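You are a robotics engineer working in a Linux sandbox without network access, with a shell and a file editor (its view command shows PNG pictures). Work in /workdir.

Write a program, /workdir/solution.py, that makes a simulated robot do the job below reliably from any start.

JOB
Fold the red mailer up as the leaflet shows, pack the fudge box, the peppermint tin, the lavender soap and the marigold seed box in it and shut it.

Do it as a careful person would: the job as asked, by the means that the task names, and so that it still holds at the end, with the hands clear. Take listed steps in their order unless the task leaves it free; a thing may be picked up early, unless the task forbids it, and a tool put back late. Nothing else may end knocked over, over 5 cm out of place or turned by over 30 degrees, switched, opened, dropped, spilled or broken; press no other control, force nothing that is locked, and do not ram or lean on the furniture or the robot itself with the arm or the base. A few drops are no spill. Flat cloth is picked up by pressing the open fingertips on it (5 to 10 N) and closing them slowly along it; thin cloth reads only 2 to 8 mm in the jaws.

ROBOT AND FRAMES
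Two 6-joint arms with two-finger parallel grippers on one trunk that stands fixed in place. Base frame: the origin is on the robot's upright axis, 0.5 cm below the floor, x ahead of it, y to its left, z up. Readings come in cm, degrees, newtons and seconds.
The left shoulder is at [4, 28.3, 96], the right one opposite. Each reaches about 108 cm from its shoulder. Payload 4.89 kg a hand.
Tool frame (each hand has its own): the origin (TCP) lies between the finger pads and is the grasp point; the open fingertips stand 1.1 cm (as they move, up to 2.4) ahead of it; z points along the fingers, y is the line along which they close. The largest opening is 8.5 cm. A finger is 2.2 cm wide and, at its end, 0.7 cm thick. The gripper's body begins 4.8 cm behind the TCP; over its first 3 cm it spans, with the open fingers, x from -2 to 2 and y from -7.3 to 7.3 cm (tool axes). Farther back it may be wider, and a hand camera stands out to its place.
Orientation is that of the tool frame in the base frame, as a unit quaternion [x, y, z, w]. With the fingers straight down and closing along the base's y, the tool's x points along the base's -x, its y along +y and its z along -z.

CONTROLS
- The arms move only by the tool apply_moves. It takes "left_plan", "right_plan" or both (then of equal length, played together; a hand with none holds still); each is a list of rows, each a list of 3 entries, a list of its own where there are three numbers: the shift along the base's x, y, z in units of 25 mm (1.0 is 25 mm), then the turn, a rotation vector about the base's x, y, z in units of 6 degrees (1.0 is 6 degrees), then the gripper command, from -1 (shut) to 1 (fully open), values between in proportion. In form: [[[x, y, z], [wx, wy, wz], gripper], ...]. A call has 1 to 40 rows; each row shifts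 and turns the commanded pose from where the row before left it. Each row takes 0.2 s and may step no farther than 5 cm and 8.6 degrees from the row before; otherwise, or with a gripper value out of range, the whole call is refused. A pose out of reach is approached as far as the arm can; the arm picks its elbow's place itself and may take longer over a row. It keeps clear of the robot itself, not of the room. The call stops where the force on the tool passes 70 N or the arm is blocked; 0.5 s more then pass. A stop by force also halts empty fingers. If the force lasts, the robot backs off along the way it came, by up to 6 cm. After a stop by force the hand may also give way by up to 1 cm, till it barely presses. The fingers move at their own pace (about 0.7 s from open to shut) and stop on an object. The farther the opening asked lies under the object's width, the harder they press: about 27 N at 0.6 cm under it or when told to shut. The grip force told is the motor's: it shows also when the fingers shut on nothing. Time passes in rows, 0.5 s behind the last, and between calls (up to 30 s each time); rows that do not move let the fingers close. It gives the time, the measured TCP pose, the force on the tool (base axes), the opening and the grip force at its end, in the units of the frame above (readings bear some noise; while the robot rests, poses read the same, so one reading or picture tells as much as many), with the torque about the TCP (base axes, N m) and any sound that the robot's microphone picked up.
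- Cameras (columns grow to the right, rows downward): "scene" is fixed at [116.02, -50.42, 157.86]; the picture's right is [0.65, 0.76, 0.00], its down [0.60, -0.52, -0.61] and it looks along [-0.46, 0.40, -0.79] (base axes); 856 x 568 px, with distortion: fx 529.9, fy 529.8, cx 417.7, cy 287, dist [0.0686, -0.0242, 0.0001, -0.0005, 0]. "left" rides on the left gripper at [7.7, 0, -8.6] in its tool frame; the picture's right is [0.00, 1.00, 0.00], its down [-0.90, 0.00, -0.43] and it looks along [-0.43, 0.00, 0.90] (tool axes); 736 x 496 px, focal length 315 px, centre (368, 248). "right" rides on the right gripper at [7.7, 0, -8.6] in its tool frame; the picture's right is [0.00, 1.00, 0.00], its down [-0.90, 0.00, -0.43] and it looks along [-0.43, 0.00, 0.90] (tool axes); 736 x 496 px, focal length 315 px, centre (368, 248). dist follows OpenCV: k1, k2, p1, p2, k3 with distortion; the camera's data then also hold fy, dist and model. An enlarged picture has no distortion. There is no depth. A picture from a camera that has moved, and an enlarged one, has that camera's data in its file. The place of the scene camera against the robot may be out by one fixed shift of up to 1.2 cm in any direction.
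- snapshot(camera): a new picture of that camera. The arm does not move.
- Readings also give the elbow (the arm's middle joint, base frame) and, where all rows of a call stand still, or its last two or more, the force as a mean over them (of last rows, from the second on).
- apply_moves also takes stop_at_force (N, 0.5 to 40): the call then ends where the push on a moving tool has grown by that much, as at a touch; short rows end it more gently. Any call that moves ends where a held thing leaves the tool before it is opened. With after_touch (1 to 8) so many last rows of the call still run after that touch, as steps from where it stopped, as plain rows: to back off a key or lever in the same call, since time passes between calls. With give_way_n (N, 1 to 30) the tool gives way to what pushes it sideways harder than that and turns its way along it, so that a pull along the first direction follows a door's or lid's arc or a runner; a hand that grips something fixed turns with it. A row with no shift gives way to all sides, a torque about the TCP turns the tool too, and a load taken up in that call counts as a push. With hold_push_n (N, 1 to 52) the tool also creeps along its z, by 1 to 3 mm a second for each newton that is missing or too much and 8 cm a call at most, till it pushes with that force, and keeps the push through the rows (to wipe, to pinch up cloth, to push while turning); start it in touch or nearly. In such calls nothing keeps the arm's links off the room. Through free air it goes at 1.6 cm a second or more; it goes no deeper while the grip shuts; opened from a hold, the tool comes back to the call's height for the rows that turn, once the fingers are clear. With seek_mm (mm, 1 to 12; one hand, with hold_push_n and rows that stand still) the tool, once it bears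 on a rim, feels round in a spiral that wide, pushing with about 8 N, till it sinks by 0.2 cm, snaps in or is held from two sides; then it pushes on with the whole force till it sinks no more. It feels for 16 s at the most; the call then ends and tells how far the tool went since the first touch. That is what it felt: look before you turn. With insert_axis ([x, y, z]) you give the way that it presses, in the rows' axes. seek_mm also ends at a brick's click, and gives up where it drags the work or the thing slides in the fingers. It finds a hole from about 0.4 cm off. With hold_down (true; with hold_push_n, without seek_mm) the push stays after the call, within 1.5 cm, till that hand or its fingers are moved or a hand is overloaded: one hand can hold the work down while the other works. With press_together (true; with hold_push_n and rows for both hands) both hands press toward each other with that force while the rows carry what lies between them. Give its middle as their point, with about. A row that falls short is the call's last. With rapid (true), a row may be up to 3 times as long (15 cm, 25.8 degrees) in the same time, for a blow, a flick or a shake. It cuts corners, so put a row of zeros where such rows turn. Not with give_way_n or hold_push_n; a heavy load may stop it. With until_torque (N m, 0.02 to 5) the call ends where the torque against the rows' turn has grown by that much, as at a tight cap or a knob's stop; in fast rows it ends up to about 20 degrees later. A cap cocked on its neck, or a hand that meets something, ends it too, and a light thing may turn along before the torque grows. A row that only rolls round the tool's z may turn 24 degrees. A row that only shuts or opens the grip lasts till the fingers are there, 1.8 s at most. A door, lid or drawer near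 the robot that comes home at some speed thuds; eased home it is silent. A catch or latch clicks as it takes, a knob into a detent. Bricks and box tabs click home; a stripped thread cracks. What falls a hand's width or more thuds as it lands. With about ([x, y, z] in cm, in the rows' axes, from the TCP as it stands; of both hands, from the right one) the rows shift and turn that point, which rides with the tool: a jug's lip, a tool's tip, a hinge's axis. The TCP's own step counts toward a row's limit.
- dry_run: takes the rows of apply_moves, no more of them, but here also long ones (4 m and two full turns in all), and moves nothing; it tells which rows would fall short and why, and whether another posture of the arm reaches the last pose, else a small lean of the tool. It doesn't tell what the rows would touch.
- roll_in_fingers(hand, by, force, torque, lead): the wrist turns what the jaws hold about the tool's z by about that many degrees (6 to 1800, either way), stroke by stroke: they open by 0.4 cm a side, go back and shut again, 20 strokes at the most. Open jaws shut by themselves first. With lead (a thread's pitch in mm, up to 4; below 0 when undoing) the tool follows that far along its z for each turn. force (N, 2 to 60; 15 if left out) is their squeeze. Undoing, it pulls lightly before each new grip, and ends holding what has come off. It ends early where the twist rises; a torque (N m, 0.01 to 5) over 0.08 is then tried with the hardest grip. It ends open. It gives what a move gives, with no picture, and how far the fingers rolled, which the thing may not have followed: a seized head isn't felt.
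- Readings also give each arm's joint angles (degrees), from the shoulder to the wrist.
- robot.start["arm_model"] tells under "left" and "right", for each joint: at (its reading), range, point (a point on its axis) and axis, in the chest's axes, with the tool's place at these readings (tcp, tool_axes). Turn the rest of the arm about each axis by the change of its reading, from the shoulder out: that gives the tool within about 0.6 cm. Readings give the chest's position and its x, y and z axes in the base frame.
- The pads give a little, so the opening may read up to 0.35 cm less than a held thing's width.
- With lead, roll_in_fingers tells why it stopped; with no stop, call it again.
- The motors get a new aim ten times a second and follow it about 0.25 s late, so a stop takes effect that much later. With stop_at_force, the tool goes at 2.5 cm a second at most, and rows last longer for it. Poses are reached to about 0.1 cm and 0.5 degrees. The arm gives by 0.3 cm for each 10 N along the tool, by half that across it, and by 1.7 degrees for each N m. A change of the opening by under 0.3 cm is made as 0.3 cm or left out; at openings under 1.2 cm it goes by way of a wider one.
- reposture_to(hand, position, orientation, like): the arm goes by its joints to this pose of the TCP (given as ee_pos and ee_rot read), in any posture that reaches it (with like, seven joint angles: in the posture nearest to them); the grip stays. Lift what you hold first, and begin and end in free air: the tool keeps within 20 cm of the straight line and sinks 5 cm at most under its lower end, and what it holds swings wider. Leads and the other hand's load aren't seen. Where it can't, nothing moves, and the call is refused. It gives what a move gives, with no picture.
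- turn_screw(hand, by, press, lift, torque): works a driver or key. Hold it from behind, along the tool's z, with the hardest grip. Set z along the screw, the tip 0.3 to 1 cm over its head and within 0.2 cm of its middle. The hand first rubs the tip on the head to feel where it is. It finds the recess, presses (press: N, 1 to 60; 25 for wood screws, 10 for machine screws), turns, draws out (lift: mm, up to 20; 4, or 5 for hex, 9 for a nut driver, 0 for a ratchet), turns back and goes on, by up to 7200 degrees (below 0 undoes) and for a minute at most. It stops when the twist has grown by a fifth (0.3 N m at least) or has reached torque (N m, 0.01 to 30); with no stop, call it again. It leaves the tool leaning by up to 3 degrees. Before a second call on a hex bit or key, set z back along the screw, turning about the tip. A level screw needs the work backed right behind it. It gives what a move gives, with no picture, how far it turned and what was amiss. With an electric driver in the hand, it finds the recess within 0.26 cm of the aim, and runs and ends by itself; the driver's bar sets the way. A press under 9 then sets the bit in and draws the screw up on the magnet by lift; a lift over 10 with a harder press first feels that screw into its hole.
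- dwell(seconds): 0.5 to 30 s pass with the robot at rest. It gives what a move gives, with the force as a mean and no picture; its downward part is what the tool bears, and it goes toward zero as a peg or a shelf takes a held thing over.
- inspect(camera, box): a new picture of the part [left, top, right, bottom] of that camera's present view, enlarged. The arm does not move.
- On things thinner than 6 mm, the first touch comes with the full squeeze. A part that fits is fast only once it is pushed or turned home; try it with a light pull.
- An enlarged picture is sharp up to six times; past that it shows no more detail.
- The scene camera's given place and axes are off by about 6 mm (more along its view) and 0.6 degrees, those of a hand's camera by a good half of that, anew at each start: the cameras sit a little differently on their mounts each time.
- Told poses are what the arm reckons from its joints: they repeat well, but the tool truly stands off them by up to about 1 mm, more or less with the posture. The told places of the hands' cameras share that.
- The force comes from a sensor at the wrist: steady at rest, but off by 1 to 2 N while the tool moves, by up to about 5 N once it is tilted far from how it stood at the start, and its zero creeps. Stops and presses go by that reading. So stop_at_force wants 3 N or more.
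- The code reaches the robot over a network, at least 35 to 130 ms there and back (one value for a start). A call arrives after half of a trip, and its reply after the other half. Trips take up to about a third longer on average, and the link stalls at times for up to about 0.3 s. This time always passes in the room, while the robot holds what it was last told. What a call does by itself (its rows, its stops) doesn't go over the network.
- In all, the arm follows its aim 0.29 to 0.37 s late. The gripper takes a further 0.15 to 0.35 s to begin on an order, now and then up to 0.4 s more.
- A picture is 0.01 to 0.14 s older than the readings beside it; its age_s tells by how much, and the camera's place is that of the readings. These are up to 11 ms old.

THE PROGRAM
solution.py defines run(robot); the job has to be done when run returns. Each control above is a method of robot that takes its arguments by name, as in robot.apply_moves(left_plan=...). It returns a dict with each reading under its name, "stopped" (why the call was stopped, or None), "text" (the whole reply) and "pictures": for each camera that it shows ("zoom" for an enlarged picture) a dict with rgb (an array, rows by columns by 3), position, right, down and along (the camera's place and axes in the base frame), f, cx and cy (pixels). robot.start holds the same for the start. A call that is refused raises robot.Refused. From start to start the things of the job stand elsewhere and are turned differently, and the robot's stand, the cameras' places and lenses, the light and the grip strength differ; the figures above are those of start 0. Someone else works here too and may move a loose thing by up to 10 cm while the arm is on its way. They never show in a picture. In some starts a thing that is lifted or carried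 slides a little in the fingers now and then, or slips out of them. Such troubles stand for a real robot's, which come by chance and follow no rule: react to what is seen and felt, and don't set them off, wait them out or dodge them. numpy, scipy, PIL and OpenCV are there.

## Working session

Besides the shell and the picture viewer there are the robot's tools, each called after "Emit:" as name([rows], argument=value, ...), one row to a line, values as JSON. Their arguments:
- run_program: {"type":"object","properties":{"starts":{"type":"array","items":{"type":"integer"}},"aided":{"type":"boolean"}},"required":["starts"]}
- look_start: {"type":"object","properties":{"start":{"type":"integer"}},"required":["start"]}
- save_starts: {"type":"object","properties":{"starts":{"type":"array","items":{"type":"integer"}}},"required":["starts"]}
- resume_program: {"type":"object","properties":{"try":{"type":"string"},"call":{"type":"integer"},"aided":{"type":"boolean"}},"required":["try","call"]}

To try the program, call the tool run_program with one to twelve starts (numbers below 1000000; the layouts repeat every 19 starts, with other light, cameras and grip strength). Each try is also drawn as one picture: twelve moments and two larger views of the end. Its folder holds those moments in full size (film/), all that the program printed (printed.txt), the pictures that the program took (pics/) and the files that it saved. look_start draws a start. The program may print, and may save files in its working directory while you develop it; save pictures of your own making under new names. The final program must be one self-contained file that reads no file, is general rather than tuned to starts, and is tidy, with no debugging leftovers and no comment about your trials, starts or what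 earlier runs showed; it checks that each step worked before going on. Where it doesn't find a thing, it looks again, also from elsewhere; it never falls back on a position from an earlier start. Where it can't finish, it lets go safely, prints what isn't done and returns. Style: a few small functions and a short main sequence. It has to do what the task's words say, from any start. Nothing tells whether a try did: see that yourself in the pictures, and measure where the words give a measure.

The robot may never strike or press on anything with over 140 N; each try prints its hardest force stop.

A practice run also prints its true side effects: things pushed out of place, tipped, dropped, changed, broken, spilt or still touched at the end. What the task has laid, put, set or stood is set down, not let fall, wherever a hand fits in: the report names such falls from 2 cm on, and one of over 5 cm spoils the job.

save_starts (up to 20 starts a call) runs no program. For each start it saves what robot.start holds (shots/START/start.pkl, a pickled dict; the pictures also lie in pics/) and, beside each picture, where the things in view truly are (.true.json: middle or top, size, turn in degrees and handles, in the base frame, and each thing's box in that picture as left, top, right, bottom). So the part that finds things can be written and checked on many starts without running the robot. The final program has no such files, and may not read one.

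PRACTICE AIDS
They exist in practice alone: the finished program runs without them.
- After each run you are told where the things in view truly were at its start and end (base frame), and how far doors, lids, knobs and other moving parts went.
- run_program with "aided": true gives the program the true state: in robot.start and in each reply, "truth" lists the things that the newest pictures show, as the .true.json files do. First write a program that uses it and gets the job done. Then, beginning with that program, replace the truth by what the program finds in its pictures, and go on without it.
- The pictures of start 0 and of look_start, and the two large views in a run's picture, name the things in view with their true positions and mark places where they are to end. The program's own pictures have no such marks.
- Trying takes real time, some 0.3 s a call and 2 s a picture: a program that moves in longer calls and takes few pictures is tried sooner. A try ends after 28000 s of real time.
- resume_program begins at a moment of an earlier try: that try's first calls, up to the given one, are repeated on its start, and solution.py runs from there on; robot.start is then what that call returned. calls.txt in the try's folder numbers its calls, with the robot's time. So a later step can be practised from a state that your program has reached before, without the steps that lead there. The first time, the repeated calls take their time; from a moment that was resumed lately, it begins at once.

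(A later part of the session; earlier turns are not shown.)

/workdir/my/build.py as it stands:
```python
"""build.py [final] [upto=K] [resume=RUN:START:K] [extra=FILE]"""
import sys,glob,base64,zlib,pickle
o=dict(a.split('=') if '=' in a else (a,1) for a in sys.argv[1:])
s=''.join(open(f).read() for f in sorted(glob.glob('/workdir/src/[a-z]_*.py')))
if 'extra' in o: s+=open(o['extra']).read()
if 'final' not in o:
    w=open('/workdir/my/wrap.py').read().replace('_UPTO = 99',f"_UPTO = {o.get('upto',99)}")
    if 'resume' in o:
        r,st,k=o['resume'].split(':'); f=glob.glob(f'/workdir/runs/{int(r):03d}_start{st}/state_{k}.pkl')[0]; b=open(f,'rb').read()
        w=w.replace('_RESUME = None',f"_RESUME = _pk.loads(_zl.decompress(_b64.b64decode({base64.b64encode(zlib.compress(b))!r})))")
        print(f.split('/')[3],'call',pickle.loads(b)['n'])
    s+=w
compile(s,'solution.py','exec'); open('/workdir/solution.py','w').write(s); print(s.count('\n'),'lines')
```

```bash
cd /workdir; cat src/h_goods.py
```

```text
# ---------------------------------------------------------------- handling the goods

class Load(NamedTuple):
    """A good in a hand; the good's frame is the place where it was picked up."""
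    side: int
    good: Good
    grasp: Pose


def may_lie_at(room, name, spot):
    """Whether a spot is on the table, within reach and not taken by another good."""
    return (room.table_gap(spot) > -5 and room.leaflet_gap(spot) > 1
            and min(norm(spot - arm_base(side)) for side in SIDES) < 116
            and all(norm(spot - other.origin) > 3 for other in room.goods.values() if other.name != name))


def sight(room, views, name):
    """Note where the pictures show a good; tells whether they do.  One that is where it was is believed sooner."""
    before, finds = room.goods.get(name), []
    for view in views:
        for doubt, rough, outline in sightings(view, name, room.mailer.origin[2]):
            if doubt < 2.3 and may_lie_at(room, name, rough.origin):
                good, oddness = fit_good(rough, view, outline)
                expected = before is not None and norm(good.origin - before.origin) < 2.5
                finds.append((np.hypot(doubt, oddness) - 0.5 * expected, good))
    doubt, good = min(finds, key=lambda find: find[0], default=(np.inf, None))
    if doubt < 2.15:
        room.goods[name] = good
    return doubt < 2.15


def search(room, name):
    if not any(sight(room, views, name) for views in look_around(room)):
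        raise Trouble(f"the {name} was not found")


def grasp(good, turn=0, skew=0, lean=20):
    """The jaws across a good, in its frame; a hand that leans far takes it by the near end."""
    length, width = good.size[:2] if turn % 180 == 0 else good.size[1::-1]
    point = heading(turn) * (length / 2 - 1.6) * (lean > 20) + (0.45 + 1.1 * sin(lean)) * Z
    return tip(point, tool(heading(turn + skew), lean * heading(turn + skew)), width)


def awkwardness(room, side, poses, name):
    """The cost of coming down on a good, for each of the grasping poses in the base frame."""
    poses = stacked(poses)
    return sum(room.strain(side, pose) + room.crowding(side, pose.opened(np.minimum(poses.w + 2.6, OPEN)), skip=name)
               for pose in (poses, poses.raised(6)))


def best_grasp(room, good, plain):
    """Awkwardness, side and pose of the best grasp; only the plain ones fit into the mailer."""
    turns = (0, 180) if plain or good.size[0] > 7.1 else (0, 90, 180, 270)
    kinds = list(product(turns, [0], [20]) if plain else product(turns, (0, -12, 12, -24, 24), (20, 0, 34, 44, 54)))
    poses, choices = [grasp(good, *kind) for kind in kinds], []
    for side in SIDES:
        costs = awkwardness(room, side, map(good.world, poses), good.name)
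        for cost, pose, (turn, skew, lean) in zip(costs, poses, kinds):
            way = unwound(side, good.world(pose)) - unwound(side, room.rig.aim[side])
            bother = 4 * abs(sin(turn)) + abs(lean - 20) / 10 + norm(way[:3]) / 40 + norm(way[3:]) / 90
            bother += abs(skew) * (2 if good.name in CARTONS else 0.15)
            choices.append((cost + bother, cost, side, pose))
    return min(choices, key=lambda choice: choice[0])[1:]


def squeeze_firmly(hand, width):
    """Close the jaws on a rigid good; tells whether they found it."""
    for under in (0.4, 0.8, 1.2):
        hand.go(hand.aim.opened(width - under))
        hand.wait(1)
        if hand.holds(8):
            return True
    return False


def squeeze_lightly(hand, width):
    """Close the jaws on a carton till they just press; tells whether they found it.

    They are never asked for a full millimetre less than they read, as that would make them drive hard.
    """
    wide, opening = hand.aim, max(hand.aim.w - 1.9, width + 0.7)
    while opening > width - 0.8:
        hand.go(wide.opened(opening))
        hand.wait(1)
        if hand.holds(1 if hand.measured.w - opening > 0.045 else 2):
            return True
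        opening = min(hand.measured.w - 0.07, opening - 0.01)
        hand.go(wide)
    return False


def pick_up(room, name, plain):
    """Take a good, looking once more from just above it; tells whether a hand holds it."""
    before = room.goods[name]
    _, side, pose = best_grasp(room, before, plain)
    rest(room, -side)
    room.hand(side, before).travel(pose.backed(5).raised(5).opened(OPEN))
    if not sight(room, room.look(NAME[side]), name):
        search(room, name)
        return False
    good = room.goods[name]
    _, best_side, pose = best_grasp(room, good, plain)
    hand = room.hand(side, good)
    if best_side != side or norm(good.origin - before.origin) > 3:
        return False
    hand.travel(pose.raised(4).opened(OPEN))
    slant = 3.5 * abs(pose.R[0, 1] * pose.R[1, 1])  # How much wider a good is when it is taken askew.
    wide = min(OPEN, pose.w + slant + 2.6)
    hand.go(pose.opened(wide), step=0.5, stop_at_force=6)
    squeeze = squeeze_lightly if name in CARTONS else squeeze_firmly
    if hand.measured.p[2] < pose.p[2] + 0.6 and squeeze(hand, pose.w):
        room.rig.load = Load(side, room.goods.pop(name), pose)
        hand.go(hand.aim.raised(1.5), step=0.8)
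        return True
    hand.go(hand.aim.opened(wide).raised(6))
    return False


def set_down(room, frame, path, leeway=1.5):
    """Carry the load along a path, lower it to the last pose or till it touches, and let go.

    Tells whether it arrived; a good that has slipped out is taken to lie under the hand.
    """
    side, good, grasp_pose = room.rig.load
    hand = room.hand(side, frame)
    path = [pose.opened(hand.aim.w) for pose in path]
    if hand.holds():
        hand.travel(path[0])
    if hand.holds():
        hand.go(*path[1:], path[-1].raised(-0.5), step=0.35, stop_at_force=4)
    arrived, seated = hand.holds(), norm(hand.measured.p - path[-1].p) < leeway
    if arrived and not seated:
        hand.go(hand.aim.raised(1), path[0].raised(2), step=1.5)
        raise Trouble(f"the {good.name} met something on its way")
    now = room.rig.aim[side]
    yaw = bearing(now.R[:, 1]) - bearing(grasp_pose.R[:, 1])
    origin = vec(*(now.p - rot(Z, yaw) @ grasp_pose.p)[:2], good.origin[2])
    room.rig.load, room.goods[good.name] = None, Good(good.name, origin, yaw, good.size)
    hand.go(hand.aim.opened(min(OPEN, hand.measured.w + 1)))
    hand.go(hand.aim.raised(3), step=1.5)
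    if arrived:
        hand.go(hand.aim._replace(p=path[0].p).raised(2), step=1.5)
    return arrived


def free_spot(room, good, side, pose, zone):
    """A frame on the table, clear of a zone and of the other goods, from which a good is easily taken."""
    spots = map_points(good.origin[2])[::2, ::2][room.table[::2, ::2] > 4]
    spots = spots[spots[:, 0] > 25]
    cost = norm(spots - good.origin) / 8
    cost += shortfall(room.table_gap(spots) - 7) + shortfall(room.leaflet_gap(spots) - 10)
    gap = cKDTree(zone[:, :2]).query(spots[:, :2])[0]
    cost += 3 * shortfall(gap - 9) + shortfall(gap - 14) / 8 + shortfall(norm(spots - room.work_spot) - 31) / 8
    for other in room.goods.values():
        cost += shortfall(norm(spots - other.origin) - 12)
    nearest = np.argsort(cost)[:400]
    frames = [Frame(spot, bearing(arm_base(side) - spot) + 180 * (pose.R[0, 0] < 0)) for spot in spots[nearest]]
    plain = grasp(good, 180 * (pose.R[0, 0] < 0))
    cost = cost[nearest] + sum(awkwardness(room, side, [frame.world(each) for frame in frames], good.name)
                               for each in (pose, plain.shifted(-3 * plain.R[:, 0] * [1, 1, 0])))
    return frames[cost.argmin()]


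def move_aside(room, name, zone):
    """Try once to put a good on a free spot."""
    if pick_up(room, name, plain=False):
        side, good, pose = room.rig.load
        set_down(room, free_spot(room, good, side, pose, zone), [pose.raised(1.5), pose])


def clear_zone(room, zone):
    """Move the goods off these points of the table; tells whether any lay there."""
    tree = cKDTree(zone[:, :2])
    for attempt in range(12):
        in_way = [name for name, good in room.goods.items() if tree.query(good.cloud()[:, :2])[0].min() < 2.5]
        if not in_way:
            return attempt > 0
        move_aside(room, in_way[0], zone)
    raise Trouble("the goods could not be moved out of the way")


def way_in(good, s):
    """The path of a hand that lays a good on the mailer's left or right stack, tilted away from the side wall."""
    slot = Frame(vec(3.3 * s, 0.5, CARD), -90)
    pose = slot.world(grasp(good)).swung(slot.origin, Y, -10 * s).raised(0.35)
    entry = pose.shifted(-1.1 * Y).raised(WALL_TOP + 1.5)
    return [entry.shifted(-8 * Y), entry, entry.raised(-3), pose.raised(2), pose]


def lies_inside(room, name, side):
    """Look into the mailer for a good's colour."""
    room.hand(side).travel(tip(vec(0, -1, 13), tool(-Y, -12 * Y), OPEN))
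    (view,) = room.look(NAME[side])
    mouth = view.silhouette([room.mailer.outward(grid([-8, 8], [-5, 5], [WALL_TOP]))])
    return ndimage.binary_opening(coloured_like(view, name) & mouth, iterations=4).sum() > 800


def pack(room, name, s):
    for _ in range(10):
        good = room.goods[name]
        if (abs(room.mailer.inward(good.origin)[:2]) < [12, 10]).all() and lies_inside(room, name, 1):
            break
        if best_grasp(room, good, plain=True)[0] > 8:
            move_aside(room, name, room.mailer.cloud())
        elif pick_up(room, name, plain=True):
            hand, path = room.hand(room.rig.load.side), way_in(room.rig.load.good, s)
            if hand.holds():
                hand.travel(path[0].opened(hand.aim.w))
                locate(room)
            if set_down(room, room.mailer, path, leeway=3.6):
                break
            rest(room)
            sight(room, room.look(), name)
    else:
        raise Trouble(f"the {name} could not be packed")
    del room.goods[name]
```

```bash
cd /workdir; cp -r src /tmp/src_081; cat src/i_place.py; python3 my/build.py final; python3 my/lint.py
```

```text
# ---------------------------------------------------------------- finding and moving the mailer

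def survey(room):
    """Find the mailer, the leaflet, the table and the goods."""
    views = [room.view(camera, room.rig.robot.start) for camera in CAMERAS]
    for more in look_around(room):
        views += more
        mailer = find_blank(views, range(66, 84, 4))
        if mailer and fit_mailer(views, mailer, PANELS, height_doubt=5, calibrate=True) > 200:
            room.mailer, room.leaflet = mailer, find_leaflet(views, mailer.origin[2])
        if room.leaflet:
            break
    else:
        raise Trouble("the mailer or its leaflet was not found")
    room.table = map_table(views, room.mailer, room.leaflet)
    feel_table(room)
    for name in GOODS:
        if not sight(room, views, name):
            search(room, name)


def locate(room, views=None):
    """Measure the mailer's place anew; gives how far it was off."""
    mailer, views = room.mailer, views or room.look()
    before, angles = mailer.panels()["floor"][0], mailer.angles
    steady = [name for name in PANELS if not angles.get("back") or name in ("floor", "front") or name[0] == "outer"
              or name[0] in ("top", "inner") and angles.get(("outer", name[1]), 0) in (0, 90)]
    rough = follow_mailer(views, mailer) if any(angles.values()) else find_blank(views, mailer.origin[2:]) or mailer
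    elsewhere = Mailer(rough.origin, rough.yaw, angles)
    here, there = fit_mailer(views, mailer, steady, (0.8, 0.4)), fit_mailer(views, elsewhere, steady)
    if there > 1.1 * here + 20:
        mailer.origin, mailer.yaw = elsewhere.origin, elsewhere.yaw
    elif here < 15:
        raise Trouble("the mailer is not where it was expected")
    return norm(mailer.panels()["floor"][0] - before).max()


def feel_table(room):
    """Touch the blank to learn the table's height."""
    side = min(SIDES, key=lambda side: norm(arm_base(side) - room.mailer.origin))
    hand, touch = room.hand(side), tip(CARD * Z, overview(room, side).R)
    hand.travel(touch.raised(8))
    locate(room)
    hand.go(touch.raised(1.5))
    if not hand.go(touch.raised(-1.5), step=0.2, stop_at_force=4):
        raise Trouble("the table was not felt")
    room.mailer.origin[2] += hand.measured.p[2] - touch.p[2]
    hand.go(touch.raised(5))


def overview(room, side, turn=0):
    """A pose from which a hand's camera looks down on the mailer from the side of its own arm."""
    camera = heading(bearing(room.mailer.inward(arm_base(side))) + turn)
    poses = [tip(distance * camera + vec(0, 2, 17), tool(camera)) for distance in range(10, 35, 4)]
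    return poses[np.argmin(room.strain(side, stacked(map(room.mailer.world, poses))) + np.arange(len(poses)))]


def calibrate(room):
    """Measure the blank and the cameras' errors from several sides."""
    views = []
    for side in SIDES:
        rest(room, -side)
        for turn in (-50, 50):
            room.hand(side).travel(overview(room, side, turn))
            views += room.look(NAME[side])
    rest(room)
    locate(room)
    fit_mailer(views + room.look("scene"), room.mailer, PANELS, calibrate=True)


class Needs(NamedTuple):
    """What a stage asks of the mailer's place.

    `work` lists a working hand's side and poses with the other hand's holding pose, if any.
    The table has to bear the spots in `borne`; its edge must not run through those in `pried`.
    """
    work: list
    borne: tuple = ()
    pried: tuple = ()


def work_cost(room, origins, axes, side, poses, hold):
    """The strain on the arms of one piece of work, for each of several places of the mailer."""
    placed = {k: Pose(origins + p @ axes.T, axes @ R, w)
              for k, each in ((side, poses), (-side, [hold])) if each[0] for p, R, w in [stacked(each)]}
    cost = sum(room.strain(k, each).max(1) for k, each in placed.items())
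    return 2 * (cost + shortfall(arm_gap(placed).min(1) - 2.5) if hold else cost)


def drag_cost(room, origins, turn, side, grip):
    """The strain on an arm that pinches the mailer and slides it, for each of several places."""
    mailer, parts = room.mailer, np.linspace(0, 1, 2 + abs(turn) // 12)
    poses = stacked(Frame(mailer.origin, mailer.yaw + part * turn).world(grip) for part in parts)
    return 2 * room.strain(side, poses.shifted(parts[:, None] * (origins - mailer.origin))).max(1)


def best_place(room, needs):
    """Cost and frame of the place on the table that best meets these needs."""
    mailer, best = room.mailer, (1000, room.mailer)
    (side, _, grip), pinched = needs.work[0], mailer.angles.get("front", 0) > 50
    borne, pried = np.array([*needs.borne, *PANELS["floor"][3]]), np.reshape(needs.pried, (-1, 3))
    body = mailer.inward(mailer.cloud())[::5]
    footprint = cKDTree(body[:, :2])
    for turn in sorted((turn for turn in range(-180, 180, 6) if abs(wrap(mailer.yaw + turn + 60)) < 90), key=abs):
        origins = mailer.origin + grid(np.arange(-30, 19, 2), np.arange(-30, 49, 2), [0])[:, None]
        axes = rot(Z, mailer.yaw + turn)
        cost = abs(turn) / 30 + norm(origins[:, 0] - mailer.origin) / 10
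        cost += (cost > 0) * (2 if pinched else 8)
        cost += (norm(origins[:, 0, :2] - [56, 0]) / 12) ** 2 + (wrap(mailer.yaw + turn + 60) / 30) ** 2
        cost += shortfall(room.leaflet_gap(origins + body @ axes.T).min(1) - 4)
        cost += 2 * shortfall(room.table_gap(origins + borne @ axes.T) - 4).sum(1)
        cost += 2 * shortfall(abs(room.table_gap(origins + pried @ axes.T)) - 4).sum(1)
        for good in room.goods.values():
            cost += 2 * (footprint.query(((good.origin - origins[:, 0]) @ axes)[:, :2])[0] < 6)
        for work in needs.work:
            origins, cost = origins[cost < best[0]], cost[cost < best[0]]
            cost += work_cost(room, origins, axes, *work)
        if pinched:
            cost += drag_cost(room, origins, turn, -side, grip)
        if (cost < best[0]).any():
            best = cost.min(), Frame(origins[cost.argmin(), 0], mailer.yaw + turn)
    return best


def lies_at(mailer, place):
    return norm((mailer.origin - place.origin)[:2]) < 1.3 and abs(wrap(mailer.yaw - place.yaw)) < 4


def slide_cost(room, frames):
    """For each frame, how near the mailer comes to the leaflet and to falling off the table."""
    body = room.mailer.inward(room.mailer.cloud())
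    return np.array([4 * shortfall(room.leaflet_gap(frame.outward(body)).min() - 2.5)
                     + shortfall(room.table_gap(frame.outward(body.mean(0))) - 9) for frame in frames])


def slides(room, place):
    """Ways for the mailer to a place, as lists of frames: straight, or bowed to or from the leaflet."""
    mailer, pivot = room.mailer, vec(0, 5)
    start, end, turn = mailer.outward(pivot), place.outward(pivot), wrap(place.yaw - mailer.yaw)
    for bow in (0, -4, -8, 4):
        yield [Frame(start + part * (end - start) + bow * sin(180 * part) * room.leaflet.axes[:, 1]
                     - rot(Z, mailer.yaw + part * turn) @ pivot, mailer.yaw + part * turn)
               for part in np.linspace(0, 1, 19)]


def swept(room, frames, needs):
    """The points that the mailer passes over, and those where the hands then come low."""
    body = room.mailer.inward(room.mailer.cloud())
    centres = np.vstack([arm_balls(side, stacked(map(frames[-1].world, poses)))[0] for side, poses, _ in needs.work])
    return np.vstack([frame.outward(body) for frame in frames] + [centres[centres[..., 2] < room.mailer.origin[2] + 5]])


def in_corner(frame, side, corner, camera, slack=0.2):
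    """Shut fingertips on the table in a nook between the blank's side flap and ear, in the base frame."""
    point = frame.outward(corner * (vec(14.85, 6.9) + slack))
    home = (arm_base(side) - point) * [1, 1, 0]
    R = tool(frame.axes @ camera, home / norm(home) * np.clip(2.3 * (norm(home) - 84), 0, 30))
    return tip(point + abs(R[2, :2]) @ [1.1, 0.7] * Z, R)


def plan_push(room, place):
    """The frames through which the blank can be pushed towards a place, and each hand's nook and camera side."""
    plans = []
    for (rank, frames), swap, end in product(enumerate(slides(room, place)), SIDES, SIDES):
        cost, nooks, poses = slide_cost(room, frames), {}, {}
        for side in SIDES:
            options = [(side, side * swap * vec(1, end), camera) for camera in (-Y, Y)]
            paths = [stacked([in_corner(frame, *option) for frame in frames]) for option in options]
            strains = [room.strain(side, path) for path in paths]
            k = np.argmin(np.sum(strains, 1))
            nooks[side], poses[side] = options[k], paths[k]
            cost += strains[k] + shortfall(room.table_gap(paths[k].p + 2.4 * paths[k].R[..., 2]) - 2)
        cost += shortfall(arm_gap(poses) - 4)
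        count = (np.maximum.accumulate(cost) < 30).sum()
        # Each diagonal pair of nooks has the longer lever for one way of turning.
        weak = end * wrap(place.yaw - room.mailer.yaw) > 10
        total = cost[:count].max(initial=0) + cost.mean() + rank / 2 + 4 * weak - 10 * count
        plans.append((total, frames[:count], nooks))
    return min(plans, key=lambda plan: plan[0])[1:]


def push_along(room, frames, nooks):
    """Feel for the table in both nooks, and push the blank through the frames for as long as it keeps up."""
    def follow(way, slack, step):
        rig.move({side: [in_corner(frame, *nook, slack).raised(depth[side]) for frame in way]
                  for side, nook in nooks.items()}, step=step)

    rig, mailer, depth = room.rig, room.mailer, dict.fromkeys(SIDES, -0.3)
    follow([mailer], 0.9, 0.6)
    depth = {side: room.hand(side).lag[2] - 0.37 for side in SIDES}
    follow([mailer], 0.2, 0.6)
    for part in np.array_split(frames, 1 + len(frames) // 7):
        follow(part, 0.2, 2)
        mailer.origin, mailer.yaw = part[-1].origin, part[-1].yaw
        if locate(room) > 3:
            break
    depth = dict.fromkeys(SIDES, 0.2)
    follow(part[-1:], 0.7, 2)
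    rig.move({side: [rig.aim[side].raised(6)] for side in SIDES})


def push_blank(room, needs):
    """Slide the flat blank between the fingertips of both hands to a place that meets the needs."""
    for _ in range(8):
        place = best_place(room, needs)[1]
        if lies_at(room.mailer, place):
            clear_zone(room, swept(room, [room.mailer], needs))
            return
        frames, nooks = plan_push(room, place)
        if len(frames) < 2:
            raise Trouble("the blank is out of reach")
        clear_zone(room, swept(room, frames, needs))
        rest(room)
        for side, nook in nooks.items():
            room.hand(side, WORLD).travel(in_corner(room.mailer, *nook, 0.9).raised(3))
        if locate(room) < 0.8:
            push_along(room, frames, nooks)
    raise Trouble("the blank could not be pushed into place")


def hold_at(room, needs):
    """Pinch a wall, slide the mailer to a place that meets the needs, and hold it down there."""
    side, _, grip = needs.work[0]
    holder, place = room.hand(-side), best_place(room, needs)[1]

    def best_slide():
        return min(slides(room, place), key=lambda frames: (
            slide_cost(room, frames) + room.strain(-side, stacked(frame.world(grip) for frame in frames))).sum())

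    clear_zone(room, swept(room, best_slide(), needs))
    rest(room, side)
    holder.pinch(grip)
    room.rig.move({-side: [frame.world(grip) for frame in best_slide()[::3]]}, step=2, turn=4)
    room.mailer.origin, room.mailer.yaw = place.origin, place.yaw
    # A weak grip needs the table's help; a strong one would make the card judder on it.
    holder.go(grip.raised(-0.3 if holder.grip < 45 else 0))
    return holder


1875 lines
unused {'_', 'run'}
undefined set()
long solve_arm 25
long die_cut 26
long find_edges 27
long best_place 25
```

```bash
cd /workdir; cat src/d_vision.py; tail -n +34 src/e_things.py
```

```text
# ---------------------------------------------------------------- pictures

class View:
    """A white-balanced picture with its camera; `error` is that camera's mounting error."""

    def __init__(self, camera, picture, error, hands):
        self.camera, self.picture, self.error = camera, picture, error
        rgb = cv2.GaussianBlur(np.asarray(picture["rgb"], np.float32), (0, 0), 0.7)
        pale = rgb[rgb.min(2) >= 0.72 * rgb.max(2)]
        white = np.median(pale[pale[:, 1] >= np.percentile(pale[:, 1], 60)], 0) + 1
        self.rgb = rgb = (rgb / white).astype(np.float32)
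        red, green, blue = rgb.transpose(2, 0, 1)
        hue, _, self.value = cv2.split(cv2.cvtColor(rgb, cv2.COLOR_RGB2HSV))
        self.hue = (hue + 50) % 360 - 50
        self.saturation = np.ptp(rgb, axis=2) / (self.value + 0.05)
        self.redness = red - green - abs(green - blue)
        self.red_share = self.redness / (red + 0.05)
        position, axes = self.place()
        rows, columns = np.mgrid[2:len(red):4, 2:len(red.T):4]
        rays = np.dstack([columns - picture["cx"], rows - picture["cy"], 0 * rows + picture["f"]]) @ axes
        robot = np.any([hides(side, pose, position, rays) for side, pose in hands.items()], 0)
        self.robot = cv2.resize(np.uint8(robot), red.shape[::-1]) > 0
        self.pale = (self.saturation < 0.14) & (self.value > 0.4) & ~self.robot

    def place(self, error=None):
        """The camera's position and its axes as rows."""
        error = self.error if error is None else error
        axes = np.array([self.picture[key] for key in ("right", "down", "along")])
        return self.picture["position"] + error[:3] @ axes, rot(error[3:]) @ axes

    def project(self, points, error=None):
        """Column and row of base-frame points."""
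        picture, (position, axes) = self.picture, self.place(error)
        local = (points - position) @ axes.T
        x, y = (local[..., k] / np.maximum(local[..., 2], 0.5) for k in (0, 1))
        k1, k2, p1, p2, k3 = picture.get("dist", np.zeros(5))
        r = np.minimum(x * x + y * y, 1.2)
        bulge = 1 + k1 * r + k2 * r ** 2 + k3 * r ** 3
        x, y = (x * bulge + 2 * p1 * x * y + p2 * (r + 2 * x * x), y * bulge + 2 * p2 * x * y + p1 * (r + 2 * y * y))
        fx, fy = picture["f"], picture.get("fy", picture["f"])
        return np.stack([picture["cx"] + fx * x, picture["cy"] + fy * y], -1) - 0.5

    def on_plane(self, pixels, z):
        """The points at the height z that these pixels show."""
        (position, axes), aimed = self.place(), pixels - np.array([self.picture["cx"], self.picture["cy"]])
        for _ in range(4):
            rays = np.c_[aimed, np.full(len(aimed), self.picture["f"])] @ axes
            aimed = aimed + pixels - self.project(position + rays)
        return position + rays * (z - position[2]) / np.minimum(rays[:, 2:], -1)

    def scale(self, points):
        """Pixels per cm at these points."""
        position, axes = self.place()
        return self.picture["f"] / np.maximum((points - position) @ axes[2], 0.5)

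    def sample(self, image, points):
        return read_pixels(image, self.project(points))

    def silhouette(self, shapes):
        """The pixels covered by convex shapes."""
        mask = np.zeros(self.value.shape, np.uint8)
        for shape in shapes:
            cv2.fillConvexPoly(mask, cv2.convexHull(np.int32(self.project(shape) * 8)), 1, shift=3)
        return mask > 0


def read_pixels(image, pixels):
    return ndimage.map_coordinates(np.float32(image), [pixels[..., 1], pixels[..., 0]], order=1)


MAP_X, MAP_Y = np.arange(10, 140), np.arange(-115, 116)


def map_points(z):
    """The points of a one-centimetre map of the room in front of the robot, at one height."""
    return grid(MAP_X, MAP_Y, [z]).reshape(len(MAP_X), len(MAP_Y), 3)


def find_pattern(views, reds, others, z):
    """Match and frame of the best place on the plane z for a pattern of red and other points."""
    pad, layers, best = 35, {}, (-np.inf, None)
    for level in set(reds[:, 2]) | set(others[:, 2]):
        votes = [view.sample(np.where((view.saturation > 0.25) & (abs(view.hue) < 24), 1, -1) * (view.value > 0.15),
                             map_points(z + level)) for view in views]
        layers[level] = np.pad(np.clip(sum(votes), -1.5, 1.5), pad)
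    for yaw in range(-180, 180, 4):
        match = 0
        for points, sign in ((reds, 1), (others, -1)):
            cells = np.round(points @ rot(Z, yaw).T).astype(int) + pad
            match += sum(layers[level][i:i + len(MAP_X), j:j + len(MAP_Y)]
                         for (i, j, _), level in zip(cells, points[:, 2])) * (sign / len(points))
        if match.max() > best[0]:
            i, j = np.unravel_index(match.argmax(), match.shape)
            best = match.max(), Frame(vec(MAP_X[i], MAP_Y[j], z), yaw)
    return best


def find_blank(views, heights):
    """The flat mailer's rough place, or None."""
    points = grid(np.arange(-27, 28, 3), np.arange(-17, 34, 3), [CARD])
    gap = cKDTree(FLAT_BLANK).query(points)[0]
    finds = [find_pattern(views, points[gap < 0.9], points[(gap > 1.5) & (gap < 5)], z) for z in heights]
    match, frame = max(finds, key=lambda find: find[0])
    return Mailer(frame.origin, frame.yaw) if match > 1 else None


def follow_mailer(views, mailer):
    """The rough place of the partly folded mailer, looked for round about where it was."""
    origins = mailer.origin + grid(np.arange(-12, 13), np.arange(-12, 13), [0])
    body, finds = mailer.inward(mailer.cloud()[::6]), []
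    votes = [(view, (view.red_share > 0.25) - 1.0 * view.pale) for view in views]
    for yaw in mailer.yaw + np.arange(-30, 31, 6):
        match = sum(view.sample(image, origins[:, None] + body @ rot(Z, yaw).T).mean(1) for view, image in votes)
        finds.append((match.max(), Frame(origins[match.argmax()], yaw)))
    return max(finds, key=lambda find: find[0])[1]


def on_leaflet(across, up):
    """Points of the leaflet's leaning board, from the middle of its foot."""
    return grid(across, up) @ np.array([X, vec(0, sin(27), cos(27))])


def find_leaflet(views, z):
    """The frame of the leaflet's foot, found by its three rows of red drawings, or None."""
    columns, rows = np.array([-13.3, 0, 13.3]), np.array([4.6, 13.2, 21.6])
    drawings = on_leaflet(np.r_[columns - 1.5, columns + 1.5], np.r_[rows - 1, rows + 1])
    paper = np.vstack([on_leaflet([-20, -6.7, 6.7, 20], [*rows, 9.2, 18.2, 26]),
                       on_leaflet(columns, [0.3, 9.2, 18.2, 29])])
    match, frame = find_pattern(views, drawings, paper, z)
    return frame if match > 1.1 else None


def find_edges(view, mailer, names, leeway):
    """Outline points of the named panels, the picture's outward normals there and the red edges seen."""
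    panels, eye = mailer.panels(), view.place()[0]
    faces = {name: outline + normal * CARD / 2 * np.sign((eye - outline[0]) @ normal)
             for name, (outline, normal) in panels.items()}
    covered = view.silhouette(faces.values())
    points, normals = [], []
    for name in names:
        spots, directions = along_outline(faces[name], 0.6)
        pixels = view.project(spots)
        outward = (view.project(spots + 0.05 * directions) - pixels)[:, ::-1] * [1, -1]
        outward *= np.sign(((pixels - view.project(faces[name].mean(0))) * outward).sum(1))[:, None]
        points.append(spots)
        normals.append(outward / (norm(outward)[:, None] + 1e-9))
    points, normals = np.vstack(points), np.vstack(normals)
    pixels, span = view.project(points), np.clip(leeway * view.scale(points), 3, 40)[:, None]
    steps = np.arange(-44, 44.1, 0.5)
    lines = pixels[:, None] + steps[:, None] * normals[:, None]
    free = ~((read_pixels(covered, lines) > 0.5) & (steps > 2) & (steps < span + 4)).any(1)
    fall = -ndimage.gaussian_filter1d(read_pixels(view.redness, lines), 1.5, order=1)
    peak, each = np.where(abs(steps) <= span, fall, -1).argmax(1), np.arange(len(points))
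    before, at, after = (fall[each, peak + k] for k in (-1, 0, 1))
    between = np.clip(0.25 * (after - before) / np.maximum(2 * at - before - after, 1e-6), -0.5, 0.5)
    seen = pixels + (steps[peak] + between)[:, None] * normals
    inside, outside = seen - 2.5 * normals, seen + 3 * normals
    keep = (free & (read_pixels(view.red_share, inside) > 0.2) & (read_pixels(view.value, outside + 3 * normals) > 0.3)
            & (read_pixels(view.redness, outside) < 0.4 * read_pixels(view.redness, inside)))
    return points[keep], normals[keep], seen[keep]


def fit_mailer(views, mailer, names, leeways=(2.5, 1.5, 0.8, 0.4), height_doubt=1e-3, calibrate=False):
    """Move the mailer, and if asked the cameras, to where its edges are seen; gives how many agree."""
    errors = {view.camera: view.error for view in views if calibrate}
    doubts = np.array([[0.8] * 3 + [0.5] * 3 if camera == "scene" else [0.3] * 6 for camera in errors]).ravel()

    def misfit(values):
        moved = Frame(mailer.origin + values[:3], mailer.yaw + values[3])
        tried = dict(zip(errors, values[4:].reshape(-1, 6)))
        gaps = [((view.project(moved.outward(mailer.inward(points)), tried.get(view.camera)) - seen) * normals).sum(1)
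                / (1 + 0.08 * view.scale(points)) for view, (points, normals, seen) in zip(views, edges)]
        return np.concatenate([*gaps, values[:4] / [leeway / 3, leeway / 3, height_doubt, 10], values[4:] / doubts])

    for leeway in leeways:
        edges = [find_edges(view, mailer, names, leeway) for view in views]
        count = sum(len(points) for points, _, _ in edges)
        values, weights = np.concatenate([np.zeros(4), *errors.values()]), np.ones(count + 4 + len(doubts))
        for _ in range(4):
            values = least_squares(lambda v: misfit(v) * weights, values, method="lm", max_nfev=100).x
            gaps = misfit(values)[:count]
            weights[:count] = (1 + gaps ** 2) ** -0.5
        mailer.origin, mailer.yaw = mailer.origin + values[:3], mailer.yaw + values[3]
        for error, found in zip(errors.values(), values[4:].reshape(-1, 6)):
            error[:] = found
    return (abs(gaps) < 1).sum()




# ---------------------------------------------------------------- the goods in pictures

# Range of hues, usual hue and brightness against the table.
GOODS = {"fudge box": (8, 44, 25, 0.55), "peppermint tin": (125, 190, 158, 0.7),
         "lavender soap": (232, 290, 259, 0.85), "marigold seed box": (28, 68, 46, 0.95)}
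CARTONS = ("fudge box", "marigold seed box")


class Good(Frame):
    """One of the things to pack: a block with its length along x."""

    def __init__(self, name, origin, yaw=0.0, size=(6.5, 4.1, 1.9)):
        super().__init__(origin, yaw)
        self.name, self.size = name, np.array(size)

    def corners(self):
        return self.outward(grid([-0.5, 0.5], [-0.5, 0.5], [0, 1]) * self.size)

    def cloud(self):
        return self.outward(grid(np.linspace(-0.5, 0.5, 7), np.linspace(-0.5, 0.5, 5), [0.5, 1]) * self.size)


def plain_areas(view, colour, z):
    """The pixels of a colour that belong to large even surfaces, such as the floor."""
    shades = np.log(view.rgb + 0.1)
    slope = norm(np.dstack([ndimage.gaussian_gradient_magnitude(shades[..., k], 1.0) for k in range(3)]))
    parts, _ = ndimage.label(ndimage.binary_opening(colour & (slope < max(0.02, 2.5 * np.median(slope)))))
    largest_good = 60 * (view.picture["f"] / (view.place()[0][2] - z)) ** 2
    return ndimage.binary_dilation((np.bincount(parts.ravel()) > largest_good)[parts] & (parts > 0), iterations=2)


def coloured_like(view, name):
    low, high = GOODS[name][:2]
    reds = view.red_share[(view.red_share > 0.3) & (view.value > 0.3)]
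    return ((view.hue > low) & (view.hue < high) & (view.saturation > (0.22 if high < 90 else 0.14))
            & (view.value > 0.1) & (view.red_share < (0.65 * np.median(reds) if len(reds) > 500 else 0.35)))


def patches(view, name, z):
    """The solid patches of a good's colour, and for the tin also the thin rim that is left where its lid glares."""
    colour = coloured_like(view, name)
    colour = ndimage.binary_closing(colour & ~plain_areas(view, colour, z), iterations=3)
    for mask in [ndimage.binary_opening(colour, iterations=3)] + [colour] * (name == "peppermint tin"):
        parts, _ = ndimage.label(mask, np.ones((3, 3)))
        yield from (parts == label for label in np.flatnonzero(np.bincount(parts.ravel()) > 60)[1:])


def sightings(view, name, z):
    """The patches of a good's colour and size in a picture, as (doubt, good, outline in pixels)."""
    hue, brightness = GOODS[name][2:]
    for patch in patches(view, name, z):
        outline = cv2.convexHull(np.int32(np.argwhere(patch)[:, ::-1]))[:, 0]
        middle, sides, turn = cv2.minAreaRect(np.float32(view.on_plane(outline, z + 1)[:, :2]))
        length, width = max(sides), min(sides)
        if 4.5 < length < 12 and 3 < width < 9:
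            around = ndimage.binary_dilation(patch, iterations=10) & ~ndimage.binary_dilation(patch, iterations=4)
            shade = np.median(view.value[patch]) / np.percentile(view.value[around], 85)
            hollow = max(0, 1 - ndimage.binary_fill_holes(patch).sum() / cv2.contourArea(outline))
            doubt = norm([(length - 7.2) / 2, (width - 5) / 2, hollow * (8 if name in CARTONS else 2),
                          (np.median(view.hue[patch]) - hue) / 10, (shade - brightness) / 0.25])
            yield doubt, Good(name, vec(*middle, z), turn + 90 * (sides[0] < sides[1])), outline


def fit_good(good, view, outline):
    """The block whose silhouette best matches an outline in a picture, and how unlike a good that makes it."""
    directions = np.array([heading(angle)[:2] for angle in range(0, 360, 6)]).T

    def block(values):
        return Good(good.name, vec(*values[:2], good.origin[2]), values[2], values[3:])

    def misfit(values):
        gaps = (view.project(block(values).corners()) @ directions).max(0) - (outline @ directions).max(0) - 0.7
        return np.r_[gaps / view.scale(good.origin), (values[3:] - good.size) * [0.15, 0.25, 0.8]]

    fit = min((least_squares(misfit, [*good.origin[:2], good.yaw + turn, *good.size], loss="soft_l1", f_scale=0.1)
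               for turn in (0, 45, 90, 135)), key=lambda fit: fit.cost)
    return block(fit.x), norm([*(fit.x[3:] - [6.3, 3.9, 1.9]) / [0.9, 0.7, 0.8], fit.fun[:-3].std() / 0.2])
```

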